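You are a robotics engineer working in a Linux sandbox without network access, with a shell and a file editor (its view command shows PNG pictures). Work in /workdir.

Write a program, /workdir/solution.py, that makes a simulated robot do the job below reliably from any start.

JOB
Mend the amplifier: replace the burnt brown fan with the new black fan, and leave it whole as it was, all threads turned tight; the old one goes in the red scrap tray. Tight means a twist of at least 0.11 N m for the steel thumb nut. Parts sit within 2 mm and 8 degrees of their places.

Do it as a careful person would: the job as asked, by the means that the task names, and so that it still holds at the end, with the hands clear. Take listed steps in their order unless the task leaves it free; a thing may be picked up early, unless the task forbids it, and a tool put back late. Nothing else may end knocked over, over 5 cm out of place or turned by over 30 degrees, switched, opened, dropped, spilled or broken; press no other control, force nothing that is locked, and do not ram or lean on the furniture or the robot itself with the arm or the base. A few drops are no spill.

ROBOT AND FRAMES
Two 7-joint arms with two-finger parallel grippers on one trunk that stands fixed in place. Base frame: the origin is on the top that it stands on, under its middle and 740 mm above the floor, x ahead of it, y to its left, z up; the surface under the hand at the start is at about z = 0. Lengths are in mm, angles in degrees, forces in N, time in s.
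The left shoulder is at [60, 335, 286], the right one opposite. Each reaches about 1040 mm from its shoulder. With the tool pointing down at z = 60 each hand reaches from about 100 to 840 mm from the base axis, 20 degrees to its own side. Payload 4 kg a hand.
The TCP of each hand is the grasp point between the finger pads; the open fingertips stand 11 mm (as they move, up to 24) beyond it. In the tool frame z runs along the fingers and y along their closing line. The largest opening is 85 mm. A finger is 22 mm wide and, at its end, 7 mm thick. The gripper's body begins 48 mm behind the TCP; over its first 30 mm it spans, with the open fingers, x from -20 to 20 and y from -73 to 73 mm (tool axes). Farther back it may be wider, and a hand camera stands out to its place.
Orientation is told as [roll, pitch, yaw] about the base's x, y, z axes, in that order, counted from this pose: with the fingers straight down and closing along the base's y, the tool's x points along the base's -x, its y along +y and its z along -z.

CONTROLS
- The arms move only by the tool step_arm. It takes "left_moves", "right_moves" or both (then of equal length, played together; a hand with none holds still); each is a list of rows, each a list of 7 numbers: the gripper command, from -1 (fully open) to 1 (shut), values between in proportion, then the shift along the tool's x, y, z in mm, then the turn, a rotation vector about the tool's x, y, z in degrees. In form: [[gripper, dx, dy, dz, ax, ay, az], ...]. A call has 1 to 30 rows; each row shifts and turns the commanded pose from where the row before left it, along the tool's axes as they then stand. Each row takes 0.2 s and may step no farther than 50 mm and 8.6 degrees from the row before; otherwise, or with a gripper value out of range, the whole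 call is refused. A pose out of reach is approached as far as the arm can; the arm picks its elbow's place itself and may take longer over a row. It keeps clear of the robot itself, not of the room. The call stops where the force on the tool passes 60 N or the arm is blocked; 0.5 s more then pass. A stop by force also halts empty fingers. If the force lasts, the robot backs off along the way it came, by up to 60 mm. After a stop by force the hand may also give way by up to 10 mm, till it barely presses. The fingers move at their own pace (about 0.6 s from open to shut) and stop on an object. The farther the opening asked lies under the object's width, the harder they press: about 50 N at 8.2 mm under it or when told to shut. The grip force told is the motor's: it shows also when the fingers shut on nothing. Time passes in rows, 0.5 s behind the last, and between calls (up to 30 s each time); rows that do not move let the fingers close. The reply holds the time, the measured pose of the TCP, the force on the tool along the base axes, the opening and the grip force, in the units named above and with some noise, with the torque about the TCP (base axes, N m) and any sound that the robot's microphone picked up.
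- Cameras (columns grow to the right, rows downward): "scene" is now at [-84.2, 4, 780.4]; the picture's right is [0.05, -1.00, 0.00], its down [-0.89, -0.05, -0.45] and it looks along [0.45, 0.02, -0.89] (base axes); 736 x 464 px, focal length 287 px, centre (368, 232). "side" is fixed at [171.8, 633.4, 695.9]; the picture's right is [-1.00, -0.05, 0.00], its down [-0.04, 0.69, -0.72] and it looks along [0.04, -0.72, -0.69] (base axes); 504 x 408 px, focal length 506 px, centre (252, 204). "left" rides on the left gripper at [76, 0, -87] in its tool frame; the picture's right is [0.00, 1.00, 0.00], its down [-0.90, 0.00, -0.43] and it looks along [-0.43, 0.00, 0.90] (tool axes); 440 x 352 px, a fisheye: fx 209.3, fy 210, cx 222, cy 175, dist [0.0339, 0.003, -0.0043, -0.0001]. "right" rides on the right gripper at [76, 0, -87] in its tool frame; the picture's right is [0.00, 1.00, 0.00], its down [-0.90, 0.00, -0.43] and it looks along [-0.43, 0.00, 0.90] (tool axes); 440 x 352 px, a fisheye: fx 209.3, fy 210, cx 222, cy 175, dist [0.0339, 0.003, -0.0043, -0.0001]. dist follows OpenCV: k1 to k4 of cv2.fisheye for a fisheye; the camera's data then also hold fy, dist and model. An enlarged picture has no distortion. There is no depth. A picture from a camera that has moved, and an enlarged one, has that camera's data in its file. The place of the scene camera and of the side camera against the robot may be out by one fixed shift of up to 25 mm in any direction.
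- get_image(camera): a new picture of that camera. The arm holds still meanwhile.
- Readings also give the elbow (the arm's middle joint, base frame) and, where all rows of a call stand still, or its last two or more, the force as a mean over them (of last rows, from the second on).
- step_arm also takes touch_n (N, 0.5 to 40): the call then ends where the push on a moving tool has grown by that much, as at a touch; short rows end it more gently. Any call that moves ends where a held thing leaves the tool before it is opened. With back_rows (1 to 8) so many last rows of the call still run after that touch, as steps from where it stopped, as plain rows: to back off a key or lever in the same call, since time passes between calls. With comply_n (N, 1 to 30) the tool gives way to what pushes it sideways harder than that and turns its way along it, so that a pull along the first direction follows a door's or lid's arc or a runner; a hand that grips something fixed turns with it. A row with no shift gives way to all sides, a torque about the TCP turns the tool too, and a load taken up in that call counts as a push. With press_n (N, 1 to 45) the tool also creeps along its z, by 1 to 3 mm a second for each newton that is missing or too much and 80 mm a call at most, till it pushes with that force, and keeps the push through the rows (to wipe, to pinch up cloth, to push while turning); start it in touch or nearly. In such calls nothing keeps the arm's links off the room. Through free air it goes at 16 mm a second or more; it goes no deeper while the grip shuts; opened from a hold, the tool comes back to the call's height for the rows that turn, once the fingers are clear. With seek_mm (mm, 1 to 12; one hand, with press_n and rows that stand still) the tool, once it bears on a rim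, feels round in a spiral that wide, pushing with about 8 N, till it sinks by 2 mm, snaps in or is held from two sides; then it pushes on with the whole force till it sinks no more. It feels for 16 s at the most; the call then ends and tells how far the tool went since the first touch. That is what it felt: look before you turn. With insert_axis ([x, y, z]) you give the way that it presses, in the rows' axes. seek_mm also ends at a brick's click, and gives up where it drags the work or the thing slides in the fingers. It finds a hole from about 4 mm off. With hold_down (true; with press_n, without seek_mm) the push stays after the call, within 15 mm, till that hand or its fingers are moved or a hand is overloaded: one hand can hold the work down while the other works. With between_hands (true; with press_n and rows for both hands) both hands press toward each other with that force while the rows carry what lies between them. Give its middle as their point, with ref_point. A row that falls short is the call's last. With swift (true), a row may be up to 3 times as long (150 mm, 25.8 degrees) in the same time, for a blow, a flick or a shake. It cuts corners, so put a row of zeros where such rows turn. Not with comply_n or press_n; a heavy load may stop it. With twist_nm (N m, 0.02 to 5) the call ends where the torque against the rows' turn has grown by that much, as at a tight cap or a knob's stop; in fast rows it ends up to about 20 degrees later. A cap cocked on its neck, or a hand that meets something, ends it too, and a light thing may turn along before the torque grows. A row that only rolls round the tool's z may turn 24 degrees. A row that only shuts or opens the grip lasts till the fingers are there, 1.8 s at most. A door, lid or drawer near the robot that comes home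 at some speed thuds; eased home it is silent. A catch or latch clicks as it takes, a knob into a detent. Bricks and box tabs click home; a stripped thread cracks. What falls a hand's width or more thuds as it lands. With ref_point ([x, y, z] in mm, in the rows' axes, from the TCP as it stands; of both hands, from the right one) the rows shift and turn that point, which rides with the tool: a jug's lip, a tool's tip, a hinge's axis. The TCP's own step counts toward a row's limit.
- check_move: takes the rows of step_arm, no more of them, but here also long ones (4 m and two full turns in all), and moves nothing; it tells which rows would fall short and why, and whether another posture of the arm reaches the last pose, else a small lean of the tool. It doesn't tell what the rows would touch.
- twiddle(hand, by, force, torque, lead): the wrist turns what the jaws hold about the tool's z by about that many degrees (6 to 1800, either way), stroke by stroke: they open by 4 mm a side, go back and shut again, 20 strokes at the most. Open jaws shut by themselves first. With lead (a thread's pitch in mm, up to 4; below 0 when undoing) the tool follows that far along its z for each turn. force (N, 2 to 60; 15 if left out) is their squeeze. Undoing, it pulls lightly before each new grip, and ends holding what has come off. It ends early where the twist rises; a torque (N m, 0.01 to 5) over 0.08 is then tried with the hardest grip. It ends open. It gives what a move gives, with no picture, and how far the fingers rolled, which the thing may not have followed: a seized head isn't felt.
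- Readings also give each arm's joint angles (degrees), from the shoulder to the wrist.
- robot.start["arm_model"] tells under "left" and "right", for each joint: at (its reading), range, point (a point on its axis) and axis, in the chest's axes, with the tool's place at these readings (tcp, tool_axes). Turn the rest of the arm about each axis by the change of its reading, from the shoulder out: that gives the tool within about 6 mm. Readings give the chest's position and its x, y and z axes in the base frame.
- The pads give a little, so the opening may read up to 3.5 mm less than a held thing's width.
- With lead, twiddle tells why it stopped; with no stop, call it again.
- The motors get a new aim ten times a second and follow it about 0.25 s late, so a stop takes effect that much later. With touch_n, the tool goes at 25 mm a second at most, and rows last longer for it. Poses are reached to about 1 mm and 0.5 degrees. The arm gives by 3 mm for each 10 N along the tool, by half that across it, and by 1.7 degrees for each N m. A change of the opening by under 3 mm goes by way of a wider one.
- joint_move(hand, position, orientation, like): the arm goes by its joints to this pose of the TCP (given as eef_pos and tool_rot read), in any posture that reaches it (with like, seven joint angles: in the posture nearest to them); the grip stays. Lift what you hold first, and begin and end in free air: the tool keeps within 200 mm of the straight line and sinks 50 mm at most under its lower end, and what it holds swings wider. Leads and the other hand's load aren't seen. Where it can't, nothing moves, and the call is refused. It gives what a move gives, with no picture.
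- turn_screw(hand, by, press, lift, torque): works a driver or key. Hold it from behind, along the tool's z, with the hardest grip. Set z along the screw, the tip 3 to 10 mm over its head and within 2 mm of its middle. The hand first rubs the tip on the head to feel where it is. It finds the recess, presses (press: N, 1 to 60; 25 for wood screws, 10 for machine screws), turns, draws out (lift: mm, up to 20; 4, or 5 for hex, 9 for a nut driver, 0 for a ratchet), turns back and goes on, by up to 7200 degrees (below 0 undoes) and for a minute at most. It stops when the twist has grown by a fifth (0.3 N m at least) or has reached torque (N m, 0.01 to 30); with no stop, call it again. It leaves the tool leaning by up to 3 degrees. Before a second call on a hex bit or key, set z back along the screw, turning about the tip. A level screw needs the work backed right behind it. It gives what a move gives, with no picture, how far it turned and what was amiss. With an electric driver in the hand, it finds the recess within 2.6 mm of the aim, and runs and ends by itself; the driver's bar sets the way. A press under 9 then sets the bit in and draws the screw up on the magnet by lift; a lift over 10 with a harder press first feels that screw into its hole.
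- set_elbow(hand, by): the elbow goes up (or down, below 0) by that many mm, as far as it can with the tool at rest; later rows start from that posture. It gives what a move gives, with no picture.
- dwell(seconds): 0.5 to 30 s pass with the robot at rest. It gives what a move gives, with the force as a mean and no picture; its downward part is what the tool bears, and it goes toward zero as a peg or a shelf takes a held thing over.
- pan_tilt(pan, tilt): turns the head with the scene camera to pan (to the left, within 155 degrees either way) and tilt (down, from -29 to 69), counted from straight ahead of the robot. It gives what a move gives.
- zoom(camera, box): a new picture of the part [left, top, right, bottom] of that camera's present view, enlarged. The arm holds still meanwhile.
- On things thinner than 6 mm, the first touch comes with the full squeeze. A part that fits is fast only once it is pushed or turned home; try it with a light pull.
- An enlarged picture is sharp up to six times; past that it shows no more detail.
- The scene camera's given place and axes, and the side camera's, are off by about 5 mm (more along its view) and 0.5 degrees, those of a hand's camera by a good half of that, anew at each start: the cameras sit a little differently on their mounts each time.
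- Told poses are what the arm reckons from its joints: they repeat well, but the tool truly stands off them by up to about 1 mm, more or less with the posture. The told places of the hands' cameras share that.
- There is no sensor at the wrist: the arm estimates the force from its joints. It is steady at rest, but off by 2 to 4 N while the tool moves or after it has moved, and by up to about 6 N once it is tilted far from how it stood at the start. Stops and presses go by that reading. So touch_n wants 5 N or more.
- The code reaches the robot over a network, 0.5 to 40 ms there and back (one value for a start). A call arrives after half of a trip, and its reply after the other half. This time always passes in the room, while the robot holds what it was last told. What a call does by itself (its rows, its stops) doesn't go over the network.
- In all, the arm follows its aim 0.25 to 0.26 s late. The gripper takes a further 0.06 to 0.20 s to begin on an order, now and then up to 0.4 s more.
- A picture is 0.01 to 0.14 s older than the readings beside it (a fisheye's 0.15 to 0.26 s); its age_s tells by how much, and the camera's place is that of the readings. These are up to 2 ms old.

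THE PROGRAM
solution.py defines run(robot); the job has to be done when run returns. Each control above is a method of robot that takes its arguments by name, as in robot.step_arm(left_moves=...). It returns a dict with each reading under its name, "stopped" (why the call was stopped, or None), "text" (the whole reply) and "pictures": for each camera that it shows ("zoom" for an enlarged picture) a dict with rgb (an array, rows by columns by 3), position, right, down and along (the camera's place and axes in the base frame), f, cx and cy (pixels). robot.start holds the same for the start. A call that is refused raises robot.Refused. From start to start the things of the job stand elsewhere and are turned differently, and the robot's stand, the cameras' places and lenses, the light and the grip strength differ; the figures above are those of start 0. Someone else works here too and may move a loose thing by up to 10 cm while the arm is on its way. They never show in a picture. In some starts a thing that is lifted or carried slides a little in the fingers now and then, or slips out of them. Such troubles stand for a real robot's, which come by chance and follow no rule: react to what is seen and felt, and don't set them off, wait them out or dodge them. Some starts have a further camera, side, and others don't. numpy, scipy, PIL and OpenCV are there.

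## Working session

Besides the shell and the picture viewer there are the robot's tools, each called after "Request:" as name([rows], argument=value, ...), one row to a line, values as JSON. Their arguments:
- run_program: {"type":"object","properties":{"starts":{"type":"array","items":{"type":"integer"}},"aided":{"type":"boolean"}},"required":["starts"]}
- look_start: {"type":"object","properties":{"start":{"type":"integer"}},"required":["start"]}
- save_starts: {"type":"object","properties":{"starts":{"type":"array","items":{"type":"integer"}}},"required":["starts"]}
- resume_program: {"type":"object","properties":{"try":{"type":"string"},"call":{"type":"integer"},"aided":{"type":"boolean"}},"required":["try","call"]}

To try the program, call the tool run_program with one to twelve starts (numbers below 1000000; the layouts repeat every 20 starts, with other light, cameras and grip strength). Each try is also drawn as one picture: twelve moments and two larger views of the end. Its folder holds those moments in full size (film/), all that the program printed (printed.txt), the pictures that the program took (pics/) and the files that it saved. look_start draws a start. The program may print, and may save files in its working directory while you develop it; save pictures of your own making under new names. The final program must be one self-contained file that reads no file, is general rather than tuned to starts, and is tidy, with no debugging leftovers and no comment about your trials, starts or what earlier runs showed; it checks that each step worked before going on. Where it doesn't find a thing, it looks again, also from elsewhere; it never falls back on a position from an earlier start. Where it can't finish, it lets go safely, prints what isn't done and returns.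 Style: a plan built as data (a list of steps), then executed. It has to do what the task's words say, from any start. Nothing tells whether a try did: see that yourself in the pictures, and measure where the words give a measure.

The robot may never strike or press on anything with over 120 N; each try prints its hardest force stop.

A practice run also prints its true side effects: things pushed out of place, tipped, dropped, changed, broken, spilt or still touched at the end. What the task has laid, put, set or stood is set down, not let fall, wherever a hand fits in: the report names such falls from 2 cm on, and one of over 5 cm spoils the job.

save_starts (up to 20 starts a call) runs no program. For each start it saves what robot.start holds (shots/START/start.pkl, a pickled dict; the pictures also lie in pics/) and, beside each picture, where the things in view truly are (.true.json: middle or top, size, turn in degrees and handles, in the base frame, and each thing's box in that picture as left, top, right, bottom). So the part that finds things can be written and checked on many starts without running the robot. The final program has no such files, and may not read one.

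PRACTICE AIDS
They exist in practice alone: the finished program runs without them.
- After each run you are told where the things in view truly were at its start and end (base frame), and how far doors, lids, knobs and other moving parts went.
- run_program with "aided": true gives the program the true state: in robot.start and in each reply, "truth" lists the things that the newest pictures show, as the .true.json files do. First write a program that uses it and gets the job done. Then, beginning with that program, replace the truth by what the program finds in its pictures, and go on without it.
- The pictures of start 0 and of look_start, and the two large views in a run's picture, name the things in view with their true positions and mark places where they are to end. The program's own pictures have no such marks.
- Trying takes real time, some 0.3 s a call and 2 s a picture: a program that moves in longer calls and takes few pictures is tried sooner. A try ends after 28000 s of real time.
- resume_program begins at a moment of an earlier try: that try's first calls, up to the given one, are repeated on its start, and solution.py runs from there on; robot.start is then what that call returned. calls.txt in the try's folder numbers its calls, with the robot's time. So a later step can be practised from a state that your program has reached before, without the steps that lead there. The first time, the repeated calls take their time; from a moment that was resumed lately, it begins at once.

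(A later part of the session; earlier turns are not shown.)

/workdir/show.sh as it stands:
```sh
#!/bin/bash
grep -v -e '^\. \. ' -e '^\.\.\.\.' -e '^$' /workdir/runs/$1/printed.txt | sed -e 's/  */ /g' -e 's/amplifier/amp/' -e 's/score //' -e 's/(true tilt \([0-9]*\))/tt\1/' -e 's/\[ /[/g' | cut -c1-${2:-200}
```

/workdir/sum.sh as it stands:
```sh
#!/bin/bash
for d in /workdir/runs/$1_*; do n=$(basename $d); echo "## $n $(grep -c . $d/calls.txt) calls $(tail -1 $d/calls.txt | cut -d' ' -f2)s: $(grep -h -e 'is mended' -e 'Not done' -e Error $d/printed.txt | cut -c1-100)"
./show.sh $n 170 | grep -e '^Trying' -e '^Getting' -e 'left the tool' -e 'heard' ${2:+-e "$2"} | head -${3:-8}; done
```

Request:
run_program(starts=[21,22,23,24,25,26,27,29,30,35,37,38], aided=true)

```text
start 21: the program ran to its end; ended at 652 s after 345 calls; force stops 0; side effects: none; picture: runs/021_start21/film.png
truly, at the start (base frame, mm): new black fan middle [191.0, 212.0, 15.0], turned -36.0 degrees; grey fan guard middle [329.0, 20.0, 69.0], turned -90.0 degrees; steel thumb nut middle [309.0, 40.0, 82.0], turned -90.0 degrees; steel thumb nut middle [349.0, 0.0, 82.0], turned -90.0 degrees; burnt brown fan middle [329.0, 20.0, 55.0], turned -90.0 degrees; red scrap tray top [319.0, -195.0, 13.0], turned -90.0 degrees; red scrap tray middle [319.0, -194.0, 20.0], turned -90.0 degrees; amplifier heat sink middle [329.0, 20.0, 43.0], turned -90.0 degrees; beige work board middle [311.0, 41.0, 6.0], turned -92.0 degrees; red trackball ball middle [555.0, 385.0, 24.0], turned -29.0 degrees; folded teal t-shirt middle [330.0, -453.0, 29.0], turned -179.0 degrees; folded teal t-shirt middle [334.0, -459.0, 9.0], turned 179.0 degrees; small white dish middle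 [555.0, 385.0, 10.0], turned -29.0 degrees; grey t-shirt middle [614.0, -448.0, 54.0], its own corners (two of the hem, then the upper outer ends) [[697.0, -487.0, 2.0], [673.0, -469.0, 2.0], [703.0, -400.0, 26.0], [692.0, -407.0, 1.0]], the middle of its top edge [584.0, -438.0, 88.0], 10% lying open
truly, at the end (base frame, mm): new black fan middle [326.0, 16.0, 55.0], turned -104.0 degrees; grey fan guard middle [326.0, 16.0, 69.0], turned -104.0 degrees; steel thumb nut middle [311.0, 40.0, 82.0], turned -151.0 degrees; steel thumb nut middle [340.0, -8.0, 82.0], turned -131.0 degrees; burnt brown fan middle [320.0, -193.0, 23.0], turned 180.0 degrees; red scrap tray top [320.0, -193.0, 13.0], turned -90.0 degrees; red scrap tray middle [320.0, -193.0, 20.0], turned -90.0 degrees; teal t-shirt middle [328.0, 518.0, 44.0], its own corners (two of the hem, then the upper outer ends) [[235.0, 510.0, 3.0], [339.0, 536.0, 2.0], [248.0, 392.0, 12.0], [260.0, 577.0, 1.0]], the middle of its top edge [438.0, 486.0, 4.0], 12% lying open; folded teal t-shirt middle [330.0, -453.0, 29.0], turned -179.0 degrees; folded teal t-shirt middle [334.0, -459.0, 9.0], turned 179.0 degrees; amplifier heat sink middle [326.0, 16.0, 43.0], turned -104.0 degrees; beige work board middle [312.0, 41.0, 6.0], turned -92.0 degrees; red trackball ball middle [555.0, 385.0, 24.0], turned -29.0 degrees; small white dish middle [555.0, 385.0, 10.0], turned -29.0 degrees; grey t-shirt middle [614.0, -448.0, 54.0], its own corners (two of the hem, then the upper outer ends) [[697.0, -487.0, 2.0], [673.0, -469.0, 2.0], [703.0, -400.0, 26.0], [692.0, -407.0, 1.0]], the middle of its top edge [584.0, -438.0, 88.0], 10% lying open
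ilt 0)
  #336 642s guard score 0.96 at [325.93  14.96  72.46] yaw -13.5 tilt 0.3 ERR [-0.08 -1.02 -0.54] yaw 0.5 (true tilt 0)
  #339 645s scrap tray score 1.00 at [ 320.57 -192.64   29.63] yaw 0.1 tilt 2.9 ERR [ 0.58 -0.2  -1.36] yaw 0.1 (true tilt 3)
  #342 647s old fan score 0.94 at [ 319.82 -193.13   30.98] yaw -90.2 tilt 5.5 ERR [-0.22 -1.1  -1.97] yaw -0.2 (true tilt 3)
The amplifier is mended.
  #344 651s set_elbow: right hand out of reach, approached as far as the arm can: row 1
cpu 25

start 22: the program ran to its end; ended at 495 s after 353 calls; force stops 0; side effects: none; picture: runs/021_start22/film.png
truly, at the start (base frame, mm): new black fan middle [426.0, 116.0, 17.0], turned -167.0 degrees; grey fan guard middle [329.0, -80.0, 69.0], turned -90.0 degrees; steel thumb nut middle [309.0, -60.0, 82.0], turned -90.0 degrees; steel thumb nut middle [349.0, -100.0, 82.0], turned -90.0 degrees; burnt brown fan middle [329.0, -80.0, 55.0], turned -90.0 degrees; red scrap tray top [319.0, -295.0, 14.0], turned -90.0 degrees; beige work board middle [355.0, -39.0, 6.0], turned -94.0 degrees; red trackball ball middle [612.0, 272.0, 24.0], turned 14.0 degrees; amplifier heat sink middle [329.0, -80.0, 43.0], turned -90.0 degrees; red scrap tray middle [319.0, -294.0, 21.0], turned -90.0 degrees; small white dish middle [612.0, 272.0, 10.0], turned 14.0 degrees
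truly, at the end (base frame, mm): new black fan middle [329.0, -82.0, 55.0], turned 180.0 degrees; grey fan guard middle [312.0, -81.0, 77.0], turned -81.0 degrees; steel thumb nut middle [291.0, -194.0, 16.0], turned 80.0 degrees; steel thumb nut middle [325.0, 40.0, 16.0], turned 84.0 degrees; burnt brown fan middle [319.0, -294.0, 24.0], turned 180.0 degrees; red scrap tray top [319.0, -294.0, 14.0], turned -90.0 degrees; amplifier heat sink middle [328.0, -81.0, 43.0], turned -90.0 degrees; beige work board middle [355.0, -39.0, 6.0], turned -94.0 degrees; red scrap tray middle [319.0, -294.0, 21.0], turned -90.0 degrees; teal t-shirt middle [329.0, 418.0, 44.0], its own corners (two of the hem, then the upper outer ends) [[235.0, 410.0, 3.0], [339.0, 436.0, 2.0], [248.0, 292.0, 12.0], [260.0, 477.0, 1.0]], the middle of its top edge [438.0, 386.0, 4.0], 12% lying open; red trackball ball middle [612.0, 272.0, 24.0], turned 14.0 degrees; small white dish middle [612.0, 272.0, 10.0], turned 14.0 degrees
guard back: the guard wasn't found.
  #327 471s set_elbow: right hand out of reach, approached as far as the arm can: row 1
== put the guard back  #327 471s
Trying to put the guard back: the guard wasn't found.
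  #350 492s set_elbow: right hand out of reach, approached as far as the arm can: row 1
Not done: put the guard back; screw the first nut tight; screw the second nut tight; look the work over.
  #352 494s set_elbow: right hand out of reach, approached as far as the arm can: row 1
cpu 65

start 23: the program ran to its end; ended at 666 s after 358 calls; force stops 0; side effects: none; picture: runs/021_start23/film.png
truly, at the start (base frame, mm): new black fan middle [380.0, 213.0, 17.0], turned 39.0 degrees; grey fan guard middle [329.0, 20.0, 69.0], turned -90.0 degrees; steel thumb nut middle [309.0, 40.0, 82.0], turned -90.0 degrees; steel thumb nut middle [349.0, 0.0, 82.0], turned -90.0 degrees; burnt brown fan middle [329.0, 20.0, 55.0], turned -90.0 degrees; red scrap tray top [319.0, -195.0, 13.0], turned -90.0 degrees; red scrap tray middle [319.0, -194.0, 20.0], turned -90.0 degrees; red trackball ball middle [611.0, 332.0, 24.0], turned -3.0 degrees; amplifier heat sink middle [329.0, 20.0, 43.0], turned -90.0 degrees; small white dish middle [611.0, 332.0, 10.0], turned -3.0 degrees; beige work board middle [381.0, 46.0, 6.0], turned -88.0 degrees; teal t-shirt middle [328.0, 518.0, 44.0], its own corners (two of the hem, then the upper outer ends) [[235.0, 510.0, 3.0], [339.0, 536.0, 2.0], [248.0, 392.0, 12.0], [260.0, 577.0, 1.0]], the middle of its top edge [438.0, 486.0, 4.0], 12% lying open
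truly, at the end (base frame, mm): new black fan middle [330.0, 19.0, 55.0], turned -6.0 degrees; grey fan guard middle [330.0, 19.0, 69.0], turned -96.0 degrees; steel thumb nut middle [311.0, 41.0, 82.0], turned 175.0 degrees; steel thumb nut middle [347.0, -3.0, 82.0], turned -128.0 degrees; burnt brown fan middle [321.0, -192.0, 23.0], turned 180.0 degrees; red scrap tray top [319.0, -193.0, 13.0], turned -90.0 degrees; red scrap tray middle [319.0, -193.0, 20.0], turned -90.0 degrees; teal t-shirt middle [328.0, 518.0, 44.0], its own corners (two of the hem, then the upper outer ends) [[235.0, 510.0, 3.0], [339.0, 536.0, 2.0], [248.0, 392.0, 12.0], [260.0, 577.0, 1.0]], the middle of its top edge [438.0, 486.0, 4.0], 12% lying open; folded teal t-shirt middle [330.0, -453.0, 29.0], turned -179.0 degrees; folded teal t-shirt middle [334.0, -459.0, 9.0], turned 179.0 degrees; amplifier heat sink middle [329.0, 19.0, 43.0], turned -96.0 degrees; beige work board middle [382.0, 46.0, 6.0], turned -88.0 degrees; red trackball ball middle [611.0, 332.0, 24.0], turned -3.0 degrees; grey t-shirt middle [614.0, -448.0, 54.0], its own corners (two of the hem, then the upper outer ends) [[697.0, -487.0, 2.0], [673.0, -469.0, 2.0], [703.0, -400.0, 26.0], [692.0, -407.0, 1.0]], the middle of its top edge [584.0, -438.0, 88.0], 10% lying open; small white dish middle [611.0, 332.0, 10.0], turned -3.0 degrees
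 tilt 0)
  #349 656s guard score 0.94 at [329.69  18.65  72.53] yaw -5.8 tilt 0.3 ERR [-0.31 -0.37 -0.47] yaw 0.2 (true tilt 0)
  #352 659s scrap tray score 1.00 at [ 318.93 -193.61   29.65] yaw 0.3 tilt 3.4 ERR [-0.04 -1.27 -1.33] yaw 0.3 (true tilt 3)
  #355 661s old fan score 0.93 at [ 320.71 -192.65   31.91] yaw -89.8 tilt 2.9 ERR [-0.39 -1.15 -1.08] yaw 0.2 (true tilt 3)
The amplifier is mended.
  #357 665s set_elbow: right hand out of reach, approached as far as the arm can: row 1
cpu 27

start 24: the program ran to its end; ended at 655 s after 337 calls; force stops 0; side effects: none; picture: runs/021_start24/film.png
truly, at the start (base frame, mm): new black fan middle [237.0, 182.0, 17.0], turned 46.0 degrees; grey fan guard middle [329.0, 20.0, 69.0], turned -90.0 degrees; steel thumb nut middle [309.0, 40.0, 82.0], turned -90.0 degrees; steel thumb nut middle [349.0, 0.0, 82.0], turned -90.0 degrees; burnt brown fan middle [329.0, 20.0, 55.0], turned -90.0 degrees; red scrap tray top [319.0, -195.0, 13.0], turned -90.0 degrees; beige work board middle [360.0, 48.0, 6.0], turned -86.0 degrees; amplifier heat sink middle [329.0, 20.0, 43.0], turned -90.0 degrees; red scrap tray middle [319.0, -194.0, 20.0], turned -90.0 degrees; grey t-shirt middle [614.0, -448.0, 54.0], its own corners (two of the hem, then the upper outer ends) [[697.0, -487.0, 2.0], [673.0, -469.0, 2.0], [703.0, -400.0, 26.0], [692.0, -407.0, 1.0]], the middle of its top edge [584.0, -438.0, 88.0], 10% lying open; red trackball ball middle [568.0, 371.0, 24.0], turned -23.0 degrees; small white dish middle [568.0, 371.0, 10.0], turned -23.0 degrees; folded teal t-shirt middle [330.0, -453.0, 29.0], turned -179.0 degrees; folded teal t-shirt middle [334.0, -459.0, 9.0], turned 179.0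 degrees; teal t-shirt middle [328.0, 518.0, 44.0], its own corners (two of the hem, then the upper outer ends) [[235.0, 510.0, 3.0], [339.0, 536.0, 2.0], [248.0, 392.0, 12.0], [260.0, 577.0, 1.0]], the middle of its top edge [438.0, 486.0, 4.0], 12% lying open
truly, at the end (base frame, mm): new black fan middle [333.0, 27.0, 55.0], turned -20.0 degrees; grey fan guard middle [333.0, 27.0, 69.0], turned -110.0 degrees; steel thumb nut middle [321.0, 53.0, 82.0], turned 180.0 degrees; steel thumb nut middle [345.0, 2.0, 82.0], turned -142.0 degrees; burnt brown fan middle [320.0, -193.0, 23.0], turned -180.0 degrees; red scrap tray top [320.0, -194.0, 13.0], turned -90.0 degrees; red scrap tray middle [320.0, -193.0, 20.0], turned -90.0 degrees; teal t-shirt middle [328.0, 518.0, 44.0], its own corners (two of the hem, then the upper outer ends) [[235.0, 510.0, 3.0], [339.0, 536.0, 2.0], [248.0, 392.0, 12.0], [260.0, 577.0, 1.0]], the middle of its top edge [438.0, 486.0, 4.0], 12% lying open; folded teal t-shirt middle [330.0, -453.0, 29.0], turned -179.0 degrees; folded teal t-shirt middle [334.0, -459.0, 9.0], turned 179.0 degrees; amplifier heat sink middle [333.0, 27.0, 43.0], turned -110.0 degrees; beige work board middle [360.0, 48.0, 6.0], turned -86.0 degrees; red trackball ball middle [568.0, 371.0, 24.0], turned -23.0 degrees; small white dish middle [568.0, 371.0, 10.0], turned -23.0 degrees; grey t-shirt middle [614.0, -448.0, 54.0], its own corners (two of the hem, then the upper outer ends) [[697.0, -487.0, 2.0], [673.0, -469.0, 2.0], [703.0, -400.0, 26.0], [692.0, -407.0, 1.0]], the middle of its top edge [584.0, -438.0, 88.0], 10% lying open
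ilt 0)
  #328 644s guard score 0.92 at [333.54  26.61  72.57] yaw -20.4 tilt 0.3 ERR [ 0.52 -0.39 -0.43] yaw -0.4 (true tilt 0)
  #331 648s scrap tray score 1.00 at [ 319.67 -192.88   30.17] yaw 0.2 tilt 2.9 ERR [-0.29 -0.44 -0.82] yaw 0.2 (true tilt 3)
  #334 649s old fan score 0.94 at [ 320.04 -192.65   32.75] yaw -90.0 tilt 2.5 ERR [ 0.06 -0.09 -0.24] yaw 0.0 (true tilt 3)
The amplifier is mended.
  #336 653s set_elbow: right hand out of reach, approached as far as the arm can: row 1
cpu 26

start 25: the program ran to its end; ended at 484 s after 337 calls; force stops 0; side effects: none; picture: runs/021_start25/film.png
truly, at the start (base frame, mm): new black fan middle [345.0, 211.0, 17.0], turned -134.0 degrees; grey fan guard middle [329.0, 70.0, 69.0], turned -90.0 degrees; steel thumb nut middle [309.0, 90.0, 82.0], turned -90.0 degrees; steel thumb nut middle [349.0, 50.0, 82.0], turned -90.0 degrees; burnt brown fan middle [329.0, 70.0, 55.0], turned -90.0 degrees; red scrap tray top [319.0, -145.0, 14.0], turned -90.0 degrees; red scrap tray middle [319.0, -144.0, 21.0], turned -90.0 degrees; amplifier heat sink middle [329.0, 70.0, 43.0], turned -90.0 degrees; beige work board middle [343.0, 98.0, 6.0], turned -88.0 degrees; folded teal t-shirt middle [330.0, -403.0, 29.0], turned -179.0 degrees; grey t-shirt middle [614.0, -398.0, 54.0], its own corners (two of the hem, then the upper outer ends) [[697.0, -437.0, 2.0], [673.0, -419.0, 2.0], [703.0, -350.0, 26.0], [692.0, -357.0, 1.0]], the middle of its top edge [584.0, -388.0, 88.0], 10% lying open; folded teal t-shirt middle [334.0, -409.0, 9.0], turned 179.0 degrees; red trackball ball middle [546.0, 428.0, 24.0], turned -30.0 degrees; small white dish middle [546.0, 428.0, 10.0], turned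 -30.0 degrees
truly, at the end (base frame, mm): new black fan middle [329.0, 69.0, 55.0], turned 180.0 degrees; grey fan guard middle [303.0, 7.0, 25.0], turned -94.0 degrees; steel thumb nut middle [366.0, -45.0, 16.0], turned 88.0 degrees; steel thumb nut middle [295.0, -45.0, 16.0], turned 87.0 degrees; burnt brown fan middle [320.0, -143.0, 23.0], turned -90.0 degrees; red scrap tray top [319.0, -144.0, 14.0], turned -90.0 degrees; red scrap tray middle [319.0, -144.0, 20.0], turned -90.0 degrees; amplifier heat sink middle [329.0, 70.0, 43.0], turned -90.0 degrees; beige work board middle [343.0, 99.0, 6.0], turned -88.0 degrees; teal t-shirt middle [328.0, 568.0, 44.0], its own corners (two of the hem, then the upper outer ends) [[235.0, 560.0, 3.0], [339.0, 586.0, 2.0], [248.0, 442.0, 12.0], [260.0, 627.0, 1.0]], the middle of its top edge [438.0, 536.0, 4.0], 12% lying open; red trackball ball middle [546.0, 428.0, 24.0], turned -30.0 degrees; small white dish middle [546.0, 428.0, 10.0], turned -30.0 degrees; folded teal t-shirt middle [330.0, -403.0, 29.0], turned -179.0 degrees; folded teal t-shirt middle [334.0, -409.0, 9.0], turned 179.0 degrees; grey t-shirt middle [614.0, -398.0, 54.0], its own corners (two of the hem, then the upper outer ends) [[697.0, -437.0, 2.0], [673.0, -419.0, 2.0], [703.0, -350.0, 26.0], [692.0, -357.0, 1.0]], the middle of its top edge [584.0, -388.0, 88.0], 10% lying open
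guard back: the guard wasn't found.
  #311 461s set_elbow: right hand out of reach, approached as far as the arm can: row 1
== put the guard back  #311 461s
Trying to put the guard back: the guard wasn't found.
  #334 481s set_elbow: right hand out of reach, approached as far as the arm can: row 1
Not done: put the guard back; screw the first nut tight; screw the second nut tight; look the work over.
  #336 483s set_elbow: right hand out of reach, approached as far as the arm can: row 1
cpu 59

start 26: the program ran to its end; ended at 670 s after 345 calls; force stops 0; side effects: none; picture: runs/021_start26/film.png
truly, at the start (base frame, mm): new black fan middle [446.0, 98.0, 16.0], turned 41.0 degrees; grey fan guard middle [329.0, 120.0, 69.0], turned -90.0 degrees; steel thumb nut middle [309.0, 140.0, 82.0], turned -90.0 degrees; steel thumb nut middle [349.0, 100.0, 82.0], turned -90.0 degrees; burnt brown fan middle [329.0, 120.0, 55.0], turned -90.0 degrees; red scrap tray top [319.0, -94.0, 14.0], turned -90.0 degrees; red scrap tray middle [319.0, -94.0, 21.0], turned -90.0 degrees; amplifier heat sink middle [329.0, 120.0, 43.0], turned -90.0 degrees; red trackball ball middle [599.0, 478.0, 24.0], turned 8.0 degrees; small white dish middle [599.0, 478.0, 10.0], turned 8.0 degrees; beige work board middle [332.0, 161.0, 6.0], turned -93.0 degrees; teal t-shirt middle [329.0, 618.0, 44.0], its own corners (two of the hem, then the upper outer ends) [[235.0, 610.0, 3.0], [339.0, 636.0, 2.0], [248.0, 492.0, 12.0], [260.0, 677.0, 1.0]], the middle of its top edge [438.0, 586.0, 4.0], 12% lying open; folded teal t-shirt middle [330.0, -353.0, 29.0], turned -179.0 degrees; folded teal t-shirt middle [334.0, -359.0, 9.0], turned 179.0 degrees
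truly, at the end (base frame, mm): new black fan middle [329.0, 120.0, 55.0], turned 84.0 degrees; grey fan guard middle [330.0, 119.0, 69.0], turned -96.0 degrees; steel thumb nut middle [312.0, 141.0, 82.0], turned -153.0 degrees; steel thumb nut middle [348.0, 97.0, 82.0], turned -122.0 degrees; burnt brown fan middle [320.0, -93.0, 24.0], turned 180.0 degrees; red scrap tray top [319.0, -93.0, 14.0], turned -90.0 degrees; red scrap tray middle [319.0, -93.0, 21.0], turned -90.0 degrees; folded teal t-shirt middle [330.0, -353.0, 29.0], turned -179.0 degrees; folded teal t-shirt middle [334.0, -359.0, 9.0], turned 179.0 degrees; amplifier heat sink middle [330.0, 119.0, 43.0], turned -96.0 degrees; teal t-shirt middle [329.0, 618.0, 44.0], its own corners (two of the hem, then the upper outer ends) [[235.0, 610.0, 3.0], [339.0, 636.0, 2.0], [248.0, 492.0, 12.0], [260.0, 677.0, 1.0]], the middle of its top edge [438.0, 586.0, 4.0], 12% lying open; beige work board middle [332.0, 162.0, 6.0], turned -93.0 degrees; red trackball ball middle [599.0, 478.0, 24.0], turned 8.0 degrees; small white dish middle [599.0, 478.0, 10.0], turned 8.0 degrees; grey t-shirt middle [614.0, -349.0, 54.0], its own corners (two of the hem, then the upper outer ends) [[697.0, -387.0, 2.0], [672.0, -370.0, 2.0], [703.0, -300.0, 26.0], [692.0, -307.0, 1.0]], the middle of its top edge [584.0, -339.0, 88.0], 10% lying open
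(true tilt 0)
  #336 660s guard score 0.96 at [330.33 119.1   73.16] yaw -6.1 tilt 0.2 ERR [0.32 0.11 0.16] yaw -0.1 (true tilt 0)
  #339 662s scrap tray score 1.00 at [319.44 -91.59  30.76] yaw -0.1 tilt 3.4 ERR [ 0.39  0.75 -1.22] yaw -0.1 (true tilt 3)
  #342 664s old fan score 0.96 at [321.02 -91.56  33.55] yaw -90.1 tilt 3.3 ERR [ 1.02  0.87 -0.44] yaw -0.1 (true tilt 3)
The amplifier is mended.
  #344 668s set_elbow: right hand out of reach, approached as far as the arm can: row 1
cpu 26

start 27: the program ran to its end; ended at 639 s after 346 calls; force stops 0; side effects: none; picture: runs/021_start27/film.png
truly, at the start (base frame, mm): new black fan middle [397.0, 193.0, 17.0], turned -87.0 degrees; grey fan guard middle [329.0, -30.0, 69.0], turned -90.0 degrees; steel thumb nut middle [309.0, -10.0, 82.0], turned -90.0 degrees; steel thumb nut middle [349.0, -50.0, 82.0], turned -90.0 degrees; burnt brown fan middle [329.0, -30.0, 55.0], turned -90.0 degrees; red scrap tray top [494.0, 13.0, 9.0], turned -3.0 degrees; red trackball ball middle [570.0, 323.0, 24.0], turned -4.0 degrees; amplifier heat sink middle [329.0, -30.0, 43.0], turned -90.0 degrees; small white dish middle [570.0, 323.0, 10.0], turned -4.0 degrees; red scrap tray middle [495.0, 13.0, 16.0], turned -3.0 degrees; beige work board middle [364.0, 12.0, 6.0], turned -83.0 degrees; teal t-shirt middle [328.0, 468.0, 44.0], its own corners (two of the hem, then the upper outer ends) [[235.0, 460.0, 3.0], [339.0, 486.0, 2.0], [248.0, 342.0, 12.0], [260.0, 527.0, 1.0]], the middle of its top edge [438.0, 436.0, 4.0], 12% lying open
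truly, at the end (base frame, mm): new black fan middle [327.0, -28.0, 55.0], turned -91.0 degrees; grey fan guard middle [327.0, -28.0, 69.0], turned -91.0 degrees; steel thumb nut middle [308.0, -8.0, 82.0], turned 177.0 degrees; steel thumb nut middle [347.0, -48.0, 82.0], turned -130.0 degrees; burnt brown fan middle [497.0, 13.0, 19.0], turned -92.0 degrees; red scrap tray top [495.0, 13.0, 9.0], turned -2.0 degrees; red scrap tray middle [496.0, 13.0, 16.0], turned -2.0 degrees; beige work board middle [365.0, 13.0, 6.0], turned -83.0 degrees; amplifier heat sink middle [328.0, -28.0, 43.0], turned -91.0 degrees; teal t-shirt middle [328.0, 468.0, 44.0], its own corners (two of the hem, then the upper outer ends) [[235.0, 460.0, 3.0], [339.0, 486.0, 2.0], [248.0, 342.0, 12.0], [260.0, 527.0, 1.0]], the middle of its top edge [438.0, 436.0, 4.0], 12% lying open; red trackball ball middle [570.0, 323.0, 24.0], turned -4.0 degrees; small white dish middle [570.0, 323.0, 10.0], turned -4.0 degrees
rue tilt 0)
  #337 630s guard score 0.96 at [327.94 -27.52  72.8 ] yaw -1.2 tilt 0.2 ERR [ 0.94  0.5  -0.2 ] yaw -0.2 (true tilt 0)
  #340 632s scrap tray score 1.00 at [497.88  13.09  26.14] yaw -2.3 tilt 4.7 ERR [ 0.98 -0.   -0.82] yaw -0.3 (true tilt 5)
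  #343 634s old fan score 0.98 at [498.49  12.66  28.46] yaw -2.4 tilt 5.1 ERR [ 0.6  -0.43 -0.5 ] yaw -0.4 (true tilt 5)
The amplifier is mended.
  #345 637s set_elbow: right hand out of reach, approached as far as the arm can: row 1
cpu 27

start 29: the program ran to its end; ended at 657 s after 344 calls; force stops 0; side effects: none; picture: runs/021_start29/film.png
truly, at the start (base frame, mm): new black fan middle [222.0, 6.0, 16.0], turned -169.0 degrees; grey fan guard middle [329.0, -80.0, 69.0], turned -90.0 degrees; steel thumb nut middle [309.0, -60.0, 82.0], turned -90.0 degrees; steel thumb nut middle [349.0, -100.0, 82.0], turned -90.0 degrees; burnt brown fan middle [329.0, -80.0, 55.0], turned -90.0 degrees; red scrap tray top [319.0, -295.0, 15.0], turned -90.0 degrees; red scrap tray middle [319.0, -295.0, 22.0], turned -90.0 degrees; folded teal t-shirt middle [330.0, -553.0, 29.0], turned -179.0 degrees; red trackball ball middle [532.0, 277.0, 24.0], turned -14.0 degrees; folded teal t-shirt middle [334.0, -559.0, 9.0], turned 179.0 degrees; grey t-shirt middle [614.0, -548.0, 54.0], its own corners (two of the hem, then the upper outer ends) [[697.0, -587.0, 2.0], [673.0, -569.0, 2.0], [703.0, -500.0, 26.0], [692.0, -507.0, 1.0]], the middle of its top edge [584.0, -538.0, 88.0], 10% lying open; beige work board middle [336.0, -18.0, 6.0], turned -90.0 degrees; amplifier heat sink middle [329.0, -80.0, 43.0], turned -90.0 degrees; small white dish middle [532.0, 277.0, 10.0], turned -14.0 degrees
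truly, at the end (base frame, mm): new black fan middle [328.0, -80.0, 55.0], turned 176.0 degrees; grey fan guard middle [328.0, -80.0, 69.0], turned -94.0 degrees; steel thumb nut middle [309.0, -58.0, 82.0], turned -152.0 degrees; steel thumb nut middle [346.0, -101.0, 82.0], turned -156.0 degrees; burnt brown fan middle [320.0, -295.0, 25.0], turned 180.0 degrees; red scrap tray top [320.0, -295.0, 15.0], turned -90.0 degrees; red scrap tray middle [320.0, -295.0, 22.0], turned -90.0 degrees; teal t-shirt middle [329.0, 418.0, 44.0], its own corners (two of the hem, then the upper outer ends) [[235.0, 410.0, 3.0], [339.0, 436.0, 2.0], [248.0, 292.0, 12.0], [260.0, 477.0, 1.0]], the middle of its top edge [438.0, 386.0, 4.0], 12% lying open; folded teal t-shirt middle [330.0, -553.0, 29.0], turned -179.0 degrees; folded teal t-shirt middle [334.0, -559.0, 9.0], turned 179.0 degrees; amplifier heat sink middle [328.0, -80.0, 43.0], turned -94.0 degrees; red trackball ball middle [532.0, 277.0, 24.0], turned -14.0 degrees; beige work board middle [337.0, -17.0, 6.0], turned -89.0 degrees; small white dish middle [532.0, 277.0, 10.0], turned -14.0 degrees; grey t-shirt middle [614.0, -548.0, 54.0], its own corners (two of the hem, then the upper outer ends) [[697.0, -587.0, 2.0], [673.0, -569.0, 2.0], [703.0, -500.0, 26.0], [692.0, -507.0, 1.0]], the middle of its top edge [584.0, -538.0, 88.0], 10% lying open
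tilt 0)
  #335 646s guard score 0.96 at [328.49 -80.24  73.13] yaw -3.6 tilt 0.1 ERR [ 0.49 -0.24  0.13] yaw 0.4 (true tilt 0)
  #338 650s scrap tray score 1.00 at [ 319.9  -294.65   31.36] yaw 0.1 tilt 0.5 ERR [-0.06  0.27 -1.64] yaw 0.1 (true tilt 0)
  #341 651s old fan score 0.94 at [ 320.31 -295.96   33.7 ] yaw -90.2 tilt 0.1 ERR [ 0.31 -0.99 -1.3 ] yaw -0.2 (true tilt 0)
The amplifier is mended.
  #343 656s set_elbow: right hand out of reach, approached as far as the arm can: row 1
cpu 26

start 30: the program ran to its end; ended at 132 s after 86 calls; force stops 0; side effects: none; picture: runs/021_start30/film.png
truly, at the start (base frame, mm): new black fan middle [390.0, 209.0, 20.0], turned 136.0 degrees; grey fan guard middle [329.0, -80.0, 69.0], turned -90.0 degrees; steel thumb nut middle [309.0, -60.0, 82.0], turned -90.0 degrees; steel thumb nut middle [349.0, -100.0, 82.0], turned -90.0 degrees; burnt brown fan middle [329.0, -80.0, 55.0], turned -90.0 degrees; red scrap tray top [319.0, -294.0, 14.0], turned -90.0 degrees; beige work board middle [374.0, -48.0, 6.0], turned -93.0 degrees; red trackball ball middle [566.0, 279.0, 24.0], turned -16.0 degrees; amplifier heat sink middle [329.0, -80.0, 43.0], turned -90.0 degrees; small white dish middle [566.0, 279.0, 10.0], turned -16.0 degrees; red scrap tray middle [319.0, -294.0, 21.0], turned -90.0 degrees; teal t-shirt middle [329.0, 418.0, 44.0], its own corners (two of the hem, then the upper outer ends) [[235.0, 410.0, 3.0], [339.0, 436.0, 2.0], [248.0, 292.0, 12.0], [260.0, 477.0, 1.0]], the middle of its top edge [438.0, 386.0, 4.0], 12% lying open
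truly, at the end (base frame, mm): new black fan middle [390.0, 209.0, 20.0], turned 136.0 degrees; grey fan guard middle [329.0, -80.0, 69.0], turned -90.0 degrees; steel thumb nut middle [309.0, -60.0, 82.0], turned -90.0 degrees; steel thumb nut middle [349.0, -100.0, 82.0], turned -90.0 degrees; burnt brown fan middle [329.0, -80.0, 55.0], turned -90.0 degrees; red scrap tray top [319.0, -294.0, 14.0], turned -90.0 degrees; amplifier heat sink middle [329.0, -80.0, 43.0], turned -90.0 degrees; beige work board middle [374.0, -48.0, 6.0], turned -93.0 degrees; teal t-shirt middle [329.0, 418.0, 44.0], its own corners (two of the hem, then the upper outer ends) [[235.0, 410.0, 3.0], [339.0, 436.0, 2.0], [248.0, 292.0, 12.0], [260.0, 477.0, 1.0]], the middle of its top edge [438.0, 386.0, 4.0], 12% lying open; red scrap tray middle [319.0, -294.0, 21.0], turned -90.0 degrees; red trackball ball middle [566.0, 279.0, 24.0], turned -16.0 degrees; small white dish middle [566.0, 279.0, 10.0], turned -16.0 degrees
0.6 (true tilt 0)
Trying to find the things: the guard wasn't seen from all sides.
  #82 127s set_elbow: right hand out of reach, approached as far as the arm can: row 1
Not done: find the things; undo the first nut; undo the second nut; lift off the guard; lay the old fan in the scrap tray; fit the new fan; put the guard back; screw the first nut tight; screw the second nut tight; look the work over.
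  #85 130s set_elbow: right hand out of reach, approached as far as the arm can: row 1
cpu 56

start 35: the program ran to its end; ended at 680 s after 360 calls; force stops 0; side effects: none; picture: runs/021_start35/film.png
truly, at the start (base frame, mm): new black fan middle [400.0, 183.0, 17.0], turned -155.0 degrees; grey fan guard middle [329.0, 20.0, 69.0], turned -90.0 degrees; steel thumb nut middle [309.0, 40.0, 82.0], turned -90.0 degrees; steel thumb nut middle [349.0, 0.0, 82.0], turned -90.0 degrees; burnt brown fan middle [329.0, 20.0, 55.0], turned -90.0 degrees; red scrap tray top [319.0, -195.0, 14.0], turned -90.0 degrees; amplifier heat sink middle [329.0, 20.0, 43.0], turned -90.0 degrees; beige work board middle [345.0, 52.0, 6.0], turned -97.0 degrees; red scrap tray middle [319.0, -194.0, 21.0], turned -90.0 degrees; red trackball ball middle [577.0, 332.0, 24.0], turned -12.0 degrees; small white dish middle [577.0, 332.0, 10.0], turned -12.0 degrees; folded teal t-shirt middle [330.0, -453.0, 29.0], turned -179.0 degrees; folded teal t-shirt middle [334.0, -459.0, 9.0], turned 179.0 degrees
truly, at the end (base frame, mm): new black fan middle [337.0, 25.0, 55.0], turned 149.0 degrees; grey fan guard middle [337.0, 26.0, 69.0], turned -121.0 degrees; steel thumb nut middle [330.0, 53.0, 82.0], turned -122.0 degrees; steel thumb nut middle [344.0, -2.0, 82.0], turned -159.0 degrees; burnt brown fan middle [320.0, -193.0, 24.0], turned 180.0 degrees; red scrap tray top [320.0, -193.0, 14.0], turned -90.0 degrees; red scrap tray middle [320.0, -193.0, 21.0], turned -90.0 degrees; teal t-shirt middle [329.0, 518.0, 44.0], its own corners (two of the hem, then the upper outer ends) [[235.0, 510.0, 3.0], [339.0, 536.0, 2.0], [248.0,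 392.0, 12.0], [260.0, 577.0, 1.0]], the middle of its top edge [438.0, 486.0, 4.0], 12% lying open; folded teal t-shirt middle [330.0, -453.0, 29.0], turned -179.0 degrees; folded teal t-shirt middle [334.0, -459.0, 9.0], turned 179.0 degrees; amplifier heat sink middle [337.0, 26.0, 43.0], turned -121.0 degrees; beige work board middle [345.0, 52.0, 6.0], turned -97.0 degrees; red trackball ball middle [577.0, 332.0, 24.0], turned -12.0 degrees; small white dish middle [577.0, 332.0, 10.0], turned -12.0 degrees; grey t-shirt middle [614.0, -449.0, 54.0], its own corners (two of the hem, then the upper outer ends) [[697.0, -487.0, 2.0], [672.0, -470.0, 2.0], [703.0, -400.0, 26.0], [692.0, -407.0, 1.0]], the middle of its top edge [584.0, -439.0, 88.0], 10% lying open
t 0)
  #351 671s guard score 0.96 at [337.49  25.7   73.11] yaw -30.8 tilt 0.1 ERR [ 0.49 -0.29  0.11] yaw 0.2 (true tilt 0)
  #354 673s scrap tray score 1.00 at [ 320.06 -192.78   30.73] yaw -0.1 tilt 3.1 ERR [ 0.03 -0.38 -1.26] yaw -0.1 (true tilt 3)
  #357 674s old fan score 0.99 at [ 320.29 -192.55   33.07] yaw -90.4 tilt 2.9 ERR [ 0.23 -0.06 -0.92] yaw -0.4 (true tilt 3)
The amplifier is mended.
  #359 678s set_elbow: right hand out of reach, approached as far as the arm can: row 1
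cpu 27

start 37: the program ran to its end; ended at 656 s after 348 calls; force stops 0; side effects: none; picture: runs/021_start37/film.png
truly, at the start (base frame, mm): new black fan middle [198.0, 168.0, 10.0], turned 31.0 degrees; grey fan guard middle [329.0, 20.0, 69.0], turned -90.0 degrees; steel thumb nut middle [309.0, 40.0, 82.0], turned -90.0 degrees; steel thumb nut middle [349.0, 0.0, 82.0], turned -90.0 degrees; burnt brown fan middle [329.0, 20.0, 55.0], turned -90.0 degrees; red scrap tray top [319.0, -195.0, 14.0], turned -90.0 degrees; beige work board middle [364.0, 60.0, 6.0], turned -95.0 degrees; red scrap tray middle [319.0, -194.0, 21.0], turned -90.0 degrees; amplifier heat sink middle [329.0, 20.0, 43.0], turned -90.0 degrees; red trackball ball middle [613.0, 350.0, 24.0], turned -7.0 degrees; small white dish middle [613.0, 350.0, 10.0], turned -7.0 degrees; teal t-shirt middle [329.0, 518.0, 44.0], its own corners (two of the hem, then the upper outer ends) [[235.0, 510.0, 3.0], [339.0, 536.0, 2.0], [248.0, 392.0, 12.0], [260.0, 577.0, 1.0]], the middle of its top edge [438.0, 486.0, 4.0], 12% lying open
truly, at the end (base frame, mm): new black fan middle [328.0, 19.0, 55.0], turned -3.0 degrees; grey fan guard middle [328.0, 18.0, 69.0], turned -93.0 degrees; steel thumb nut middle [309.0, 39.0, 82.0], turned -144.0 degrees; steel thumb nut middle [347.0, -3.0, 82.0], turned 143.0 degrees; burnt brown fan middle [319.0, -193.0, 24.0], turned -90.0 degrees; red scrap tray top [319.0, -193.0, 14.0], turned -90.0 degrees; red scrap tray middle [319.0, -193.0, 21.0], turned -90.0 degrees; teal t-shirt middle [329.0, 518.0, 44.0], its own corners (two of the hem, then the upper outer ends) [[235.0, 510.0, 3.0], [339.0, 536.0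, 2.0], [248.0, 392.0, 12.0], [260.0, 577.0, 1.0]], the middle of its top edge [438.0, 486.0, 4.0], 12% lying open; folded teal t-shirt middle [330.0, -453.0, 29.0], turned -179.0 degrees; folded teal t-shirt middle [334.0, -459.0, 9.0], turned 179.0 degrees; amplifier heat sink middle [328.0, 18.0, 43.0], turned -93.0 degrees; beige work board middle [364.0, 61.0, 6.0], turned -95.0 degrees; red trackball ball middle [613.0, 350.0, 24.0], turned -7.0 degrees; grey t-shirt middle [614.0, -449.0, 54.0], its own corners (two of the hem, then the upper outer ends) [[697.0, -487.0, 2.0], [672.0, -470.0, 2.0], [703.0, -400.0, 26.0], [692.0, -407.0, 1.0]], the middle of its top edge [584.0, -439.0, 88.0], 10% lying open; small white dish middle [613.0, 350.0, 10.0], turned -7.0 degrees
 tilt 0)
  #339 646s guard score 0.95 at [328.2   18.09  72.97] yaw -3.0 tilt 0.2 ERR [ 0.19  0.1  -0.03] yaw 0.0 (true tilt 0)
  #342 649s scrap tray score 1.00 at [ 319.6  -192.39   31.13] yaw -0.3 tilt 3.7 ERR [ 0.53 -0.1  -0.85] yaw -0.3 (true tilt 3)
  #345 650s old fan score 0.92 at [ 319.07 -192.7    33.59] yaw 0.1 tilt 3.4 ERR [-0.   -0.29 -0.39] yaw 0.1 (true tilt 3)
The amplifier is mended.
  #347 655s set_elbow: right hand out of reach, approached as far as the arm can: row 1
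cpu 26

start 38: the program ran to its end; ended at 658 s after 346 calls; force stops 0; side effects: none; picture: runs/021_start38/film.png
truly, at the start (base frame, mm): new black fan middle [432.0, 111.0, 17.0], turned -134.0 degrees; grey fan guard middle [329.0, 20.0, 69.0], turned -90.0 degrees; steel thumb nut middle [309.0, 40.0, 82.0], turned -90.0 degrees; steel thumb nut middle [349.0, 0.0, 82.0], turned -90.0 degrees; burnt brown fan middle [329.0, 20.0, 55.0], turned -90.0 degrees; red scrap tray top [319.0, -195.0, 13.0], turned -90.0 degrees; amplifier heat sink middle [329.0, 20.0, 43.0], turned -90.0 degrees; beige work board middle [322.0, 39.0, 6.0], turned -91.0 degrees; red scrap tray middle [319.0, -194.0, 20.0], turned -90.0 degrees; red trackball ball middle [535.0, 342.0, 24.0], turned 17.0 degrees; small white dish middle [535.0, 342.0, 10.0], turned 17.0 degrees
truly, at the end (base frame, mm): new black fan middle [329.0, 19.0, 55.0], turned -91.0 degrees; grey fan guard middle [330.0, 18.0, 69.0], turned -91.0 degrees; steel thumb nut middle [310.0, 39.0, 82.0], turned -112.0 degrees; steel thumb nut middle [349.0, -2.0, 82.0], turned -134.0 degrees; burnt brown fan middle [319.0, -194.0, 23.0], turned -180.0 degrees; red scrap tray top [319.0, -193.0, 13.0], turned -90.0 degrees; red scrap tray middle [319.0, -193.0, 20.0], turned -90.0 degrees; teal t-shirt middle [329.0, 518.0, 44.0], its own corners (two of the hem, then the upper outer ends) [[235.0, 510.0, 3.0], [339.0, 536.0, 2.0], [248.0, 392.0, 12.0], [260.0, 577.0, 1.0]], the middle of its top edge [438.0, 486.0, 4.0], 12% lying open; folded teal t-shirt middle [330.0, -453.0, 29.0], turned -179.0 degrees; folded teal t-shirt middle [334.0, -459.0, 9.0], turned 179.0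 degrees; amplifier heat sink middle [330.0, 18.0, 43.0], turned -91.0 degrees; beige work board middle [322.0, 39.0, 6.0], turned -91.0 degrees; red trackball ball middle [535.0, 342.0, 24.0], turned 17.0 degrees; small white dish middle [535.0, 342.0, 10.0], turned 17.0 degrees; grey t-shirt middle [614.0, -449.0, 54.0], its own corners (two of the hem, then the upper outer ends) [[697.0, -487.0, 2.0], [672.0, -470.0, 2.0], [703.0, -400.0, 26.0], [692.0, -407.0, 1.0]], the middle of its top edge [584.0, -439.0, 88.0], 10% lying open
 tilt 0)
  #337 648s guard score 0.96 at [329.45  17.76  72.6 ] yaw -0.6 tilt 0.3 ERR [-0.57 -0.24 -0.4 ] yaw 0.4 (true tilt 0)
  #340 650s scrap tray score 1.00 at [ 318.99 -192.08   29.84] yaw 0.1 tilt 3.0 ERR [-0.07  0.35 -1.15] yaw 0.1 (true tilt 3)
  #343 652s old fan score 0.97 at [ 318.51 -193.49   32.48] yaw -89.8 tilt 2.6 ERR [-0.59  0.06 -0.51] yaw 0.2 (true tilt 3)
The amplifier is mended.
  #345 656s set_elbow: right hand out of reach, approached as far as the arm can: row 1
cpu 26
```

```bash
cd /workdir; sed -i "s/print('\\\\n' \* 2000)/print('. ' * 400)/" tail.py; sed -i "s/grep -v -e/grep -v -e '^\\\\. \\\\. ' -e/" show.sh; tail -1 tail.py; ./sum.sh 021 'sunk' 9
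```

```text
        _pk.dump(_LOG, open('log.pkl', 'wb')); print('cpu %.0f' % (_time.process_time() - t0)); print('. ' * 400)
## 021_start21 345 calls 652.3s: The amplifier is mended.
 #244 397s first nut sunk [2.4 2.8 -0.2 -0.28]
 #302 535s second nut sunk [2.1 3.48 -0.35 0.2 ]
## 021_start22 353 calls 495.3s: Not done: put the guard back; screw the first nut tight; screw the second nut tight; look the work o
Trying to undo the second nut: the second nut found no ground.
Trying to undo the second nut: the second nut found no ground.
Trying to undo the second nut: the second nut found no ground.
 #233 385s step_arm: stopped in row 7 (right hand): the held thing left the tool; the commanded pose is now the measured one
Trying to put the guard back: the guard slipped out of the fingers.
Trying to put the guard back: the guard wasn't found.
Trying to put the guard back: the guard wasn't found.
Trying to put the guard back: the guard wasn't found.
Trying to put the guard back: the guard wasn't found.
## 021_start23 358 calls 666.2s: The amplifier is mended.
Trying to lay the old fan in the scrap tray: the amp is no longer where it was.
 #257 408s first nut sunk [2.3 2.98 -0.8 0.18]
 #315 549s second nut sunk [2.2 2.91 -1.51 0.1 ]
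## 021_start24 337 calls 654.6s: The amplifier is mended.
 #239 398s first nut sunk [2.2 3.14 -0.38 -0.29]
 #294 536s second nut sunk [2.3 3.18 -0.64 0.05]
## 021_start25 337 calls 484.4s: Not done: put the guard back; screw the first nut tight; screw the second nut tight; look the work o
Trying to fit the new fan: the new fan found nothing to stand on.
 #220 375s step_arm: stopped in row 9 (right hand): the held thing left the tool; the commanded pose is now the measured one
Trying to put the guard back: the guard slipped out of the fingers.
 #240 396s step_arm: stopped in row 6 (right hand): the held thing left the tool; the commanded pose is now the measured one
Trying to put the guard back: the guard slipped out of the fingers.
Trying to put the guard back: the guard wasn't found.
Trying to put the guard back: the guard wasn't found.
Trying to put the guard back: the guard wasn't found.
Trying to put the guard back: the guard wasn't found.
## 021_start26 345 calls 669.5s: The amplifier is mended.
 #243 408s first nut sunk [2.2 2.86 -0.31 0.16]
 #302 552s second nut sunk [2.3 2.51 -0.68 0.07]
## 021_start27 346 calls 638.7s: The amplifier is mended.
 #245 390s first nut sunk [2.2 2.74 0.54 -0.71]
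 #303 526s second nut sunk [2.4 2.87 -0.2 -0.75]
## 021_start29 344 calls 657.2s: The amplifier is mended.
 #244 403s first nut sunk [2.3 3.06 0.63 -0.31]
 #301 540s second nut sunk [2.2 3.08 -0.65 -0.3 ]
## 021_start30 86 calls 131.8s: Not done: find the things; undo the first nut; undo the second nut; lift off the guard; lay the old 
Trying to find the things: the guard wasn't seen from all sides.
Trying to find the things: the guard wasn't seen from all sides.
Trying to find the things: the guard wasn't seen from all sides.
Trying to find the things: the guard wasn't seen from all sides.
Trying to find the things: the guard wasn't seen from all sides.
Trying to find the things: the guard wasn't seen from all sides.
## 021_start35 360 calls 680.0s: The amplifier is mended.
Trying to lay the old fan in the scrap tray: the amp is no longer where it was.
 #259 410s first nut sunk [2.2 3.47 -0.2 -0.51]
 #317 562s second nut sunk [2.4 4.82 -0.53 0.49]
## 021_start37 348 calls 656.3s: The amplifier is mended.
 #245 398s first nut sunk [2.3 2.85 0.11 -0.18]
 #305 539s second nut sunk [2.2 2.6 -0.75 -0.24]
## 021_start38 346 calls 658.0s: The amplifier is mended.
 #246 400s first nut sunk [2.6 3.26 -0.16 -0.21]
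 #303 542s second nut sunk [2.3 2.45 -0.65 0.39]
```

```bash
cd /workdir; echo == 30; ./show.sh 021_start30 150 | head -14; echo == 22; ./show.sh 021_start22 150 | grep -v -e settle -e set_elbow | grep -B4 -A3 -m1 'found no ground'; ./show.sh 021_start22 150 | grep -v -e settle -e set_elbow| grep -B9 -A3 -m1 'left the tool'; echo == 25;  ./show.sh 021_start25 150 | grep -v -e settle -e set_elbow| sed -n '/fit the new fan/,/guard wasn/p' | head -36
```

```text
== 30
== find the things #0 0s
 #7 14s amp 0.99 at [327.36 -74.66 49.83] yaw 0.3 tilt 0.8 ERR [-1.63 5.31 4.83] yaw 0.3 tt0
 #9 16s guard 0.99 at [326.75 -74.87 77.81] yaw 0.3 tilt 0.1 ERR [-2.25 5.14 4.81] yaw 0.3 tt0
 #12 20s guard 0.99 at [334.39 -77.51 77.65] yaw 0.4 tilt 0.0 ERR [5.39 2.49 4.65] yaw 0.4 tt0
 #15 24s guard 0.41 at [328.71 -83.95 67.48] yaw -0.5 tilt 8.8 ERR [-0.24 -3.34 -5.48] yaw -0.5 tt0
Trying to find the things: the guard wasn't seen from all sides.
 #17 29s set_elbow: right hand out of reach, approached as far as the arm can: row 1
== find the things #18 30s
 #23 37s amp 1.00 at [332.06 -85.1 50.18] yaw 0.3 tilt 0.5 ERR [3.06 -5.08 5.18] yaw 0.3 tt0
 #26 42s guard 0.42 at [330.76 -75.8 66.21] yaw -0.2 tilt 9.5 ERR [1.75 3.54 -6.73] yaw -0.2 tt0
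Trying to find the things: the guard wasn't seen from all sides.
 #28 47s set_elbow: right hand out of reach, approached as far as the arm can: row 1
== find the things #29 48s
 #34 55s amp 1.00 at [327.16 -74.9 50.01] yaw 0.3 tilt 0.7 ERR [-1.84 5.08 5.01] yaw 0.3 tt0
== 22
 #92 234s amp 1.00 at [327.84 -81.66 45.27] yaw -0.3 tilt 0.2 ERR [-0.16 -0.67 0.27] yaw -0.3 tt0
 #94 235s second nut HELD 0.80 at [308.3 -63.38 120.84] yaw -2.6 tilt 9.7 inhand [0. 0. -9.16] [0.17 9.66] ERR [-2.2 -0.27 -0.04] yaw 7.4 tt0
 #98 240s step_arm: right hand out of reach, approached as far as the arm can: row 4 (row 4: joint 4 at its end (1 is at the shoulder); short by 6.0 m
 #99 242s step_arm: right hand out of reach, approached as far as the arm can: row 8 (row 8: joint 4 at its end (1 is at the shoulder); short by 3.0 m
Trying to undo the second nut: the second nut found no ground.
== undo the second nut #101 247s
 #102 247s second nut HELD 0.70 at [281.39 -190.29 120.72] yaw -2.5 tilt 0.9 inhand [0.03 -0. -9. ] [-0.06 9.28] ERR [-2.59 0.58 0.72] yaw 7.5 tt10
 #107 252s step_arm: right hand out of reach, approached as far as the arm can: row 1 (row 1: joint 4 at its end (1 is at the shoulder); short by 4.0 
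 #196 345s new fan 0.94 at [425.69 115.92 26.82] yaw 12.9 tilt 0.4 ERR [-0.36 -0.12 -0.18] yaw -0.1 tt0
 #206 356s amp 1.00 at [328.38 -81.9 45.25] yaw -0.2 tilt 0.3 ERR [0.37 -0.9 0.25] yaw -0.2 tt0
 #207 356s new fan HELD 0.80 at [278.79 -82.43 121.1 ] yaw 6.3 tilt 0.4 inhand [-0.65 0.3 -7.3 ] [-0.32 -0.26] ERR [-0.25 -0.38 -0.9 ] yaw 0.3 tt1
 #211 365s new fan short [-0.3 -0.29 0.11]
 #216 368s amp 0.98 at [327.76 -82.38 45.37] yaw -0.3 tilt 0.1 ERR [-0.25 -1.38 0.37] yaw -0.3 tt0
 #217 368s new fan 0.93 at [328.11 -82.28 65.14] yaw -0.6 tilt 0.4 ERR [-0.96 -0.24 0.14] yaw 0.4 tt0
== put the guard back #217 368s
 #220 370s guard 1.00 at [413.39 16.38 15.5 ] yaw -0.8 tilt 0.2 ERR [0.38 0.38 0.5 ] yaw 0.2 tt0
 #225 375s guard 1.00 at [412.92 16.25 14.6 ] yaw -0.9 tilt 0.4 ERR [-0.1 0.25 -0.4 ] yaw 0.1 tt0
 #233 385s step_arm: stopped in row 7 (right hand): the held thing left the tool; the commanded pose is now the measured one
Trying to put the guard back: the guard slipped out of the fingers.
== put the guard back #235 386s
Trying to put the guard back: the guard wasn't found.
== 25
== fit the new fan #167 316s
 #170 319s new fan 0.95 at [345.86 212.37 27.58] yaw -43.7 tilt 0.2 ERR [0.88 0.39 0.58] yaw 0.3 tt0
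 #175 324s new fan 0.96 at [345.89 212.55 26.7 ] yaw -43.7 tilt 0.3 ERR [0.95 0.56 -0.3 ] yaw 0.3 tt0
 #184 333s amp 1.00 at [329.9 70.95 44.99] yaw 0.2 tilt 0.4 ERR [0.92 0.95 -0.01] yaw 0.2 tt0
 #185 333s new fan HELD 0.75 at [330.05 20.96 120.73] yaw -93.3 tilt 0.7 inhand [-0.25 -0.18 -8.67] [-0.09 0.69] ERR [1.05 1.08 -0.27] yaw -0.3 tt0
Trying to fit the new fan: the new fan found nothing to stand on.
== fit the new fan #190 344s
 #195 346s amp 1.00 at [329.65 70.48 45.18] yaw 0.1 tilt 0.4 ERR [0.66 0.47 0.18] yaw 0.1 tt0
 #196 346s new fan HELD 0.74 at [329.83 20.67 122.11] yaw -93.2 tilt 0.9 inhand [-0.12 -0.11 -8.59] [0.02 0.62] ERR [0.87 0.83 0.11] yaw -0.2 tt0
 #199 355s new fan short [-0.08 -0.05 -0.19]
 #204 358s amp 0.99 at [329.73 70.64 45.15] yaw 0.1 tilt 0.1 ERR [0.73 0.64 0.15] yaw 0.1 tt0
 #205 358s new fan 0.92 at [329.67 70.18 65.11] yaw -90.2 tilt 0.1 ERR [0.67 1.16 0.11] yaw -0.2 tt0
== put the guard back #205 358s
 #208 360s guard 1.00 at [182.14 86.47 7.99] yaw -123.5 tilt 0.5 ERR [0.16 1.5 -0.01] yaw 0.5 tt0
 #214 366s guard 0.99 at [181.97 86.07 8.11] yaw -123.5 tilt 0.1 ERR [-0.03 1.06 0.11] yaw 0.5 tt0
 #220 375s step_arm: stopped in row 9 (right hand): the held thing left the tool; the commanded pose is now the measured one
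Trying to put the guard back: the guard slipped out of the fingers.
== put the guard back #222 378s
 #228 381s guard 0.97 at [175.56 105.01 8.8 ] yaw 32.7 tilt 0.5 ERR [0.56 2.04 0.8 ] yaw -0.3 tt0
 #234 388s guard 0.99 at [175.68 103.97 7.14] yaw 32.7 tilt 0.2 ERR [0.7 0.98 -0.86] yaw -0.3 tt0
 #240 396s step_arm: stopped in row 6 (right hand): the held thing left the tool; the commanded pose is now the measured one
Trying to put the guard back: the guard slipped out of the fingers.
== put the guard back #242 398s
Trying to put the guard back: the guard wasn't found.
```

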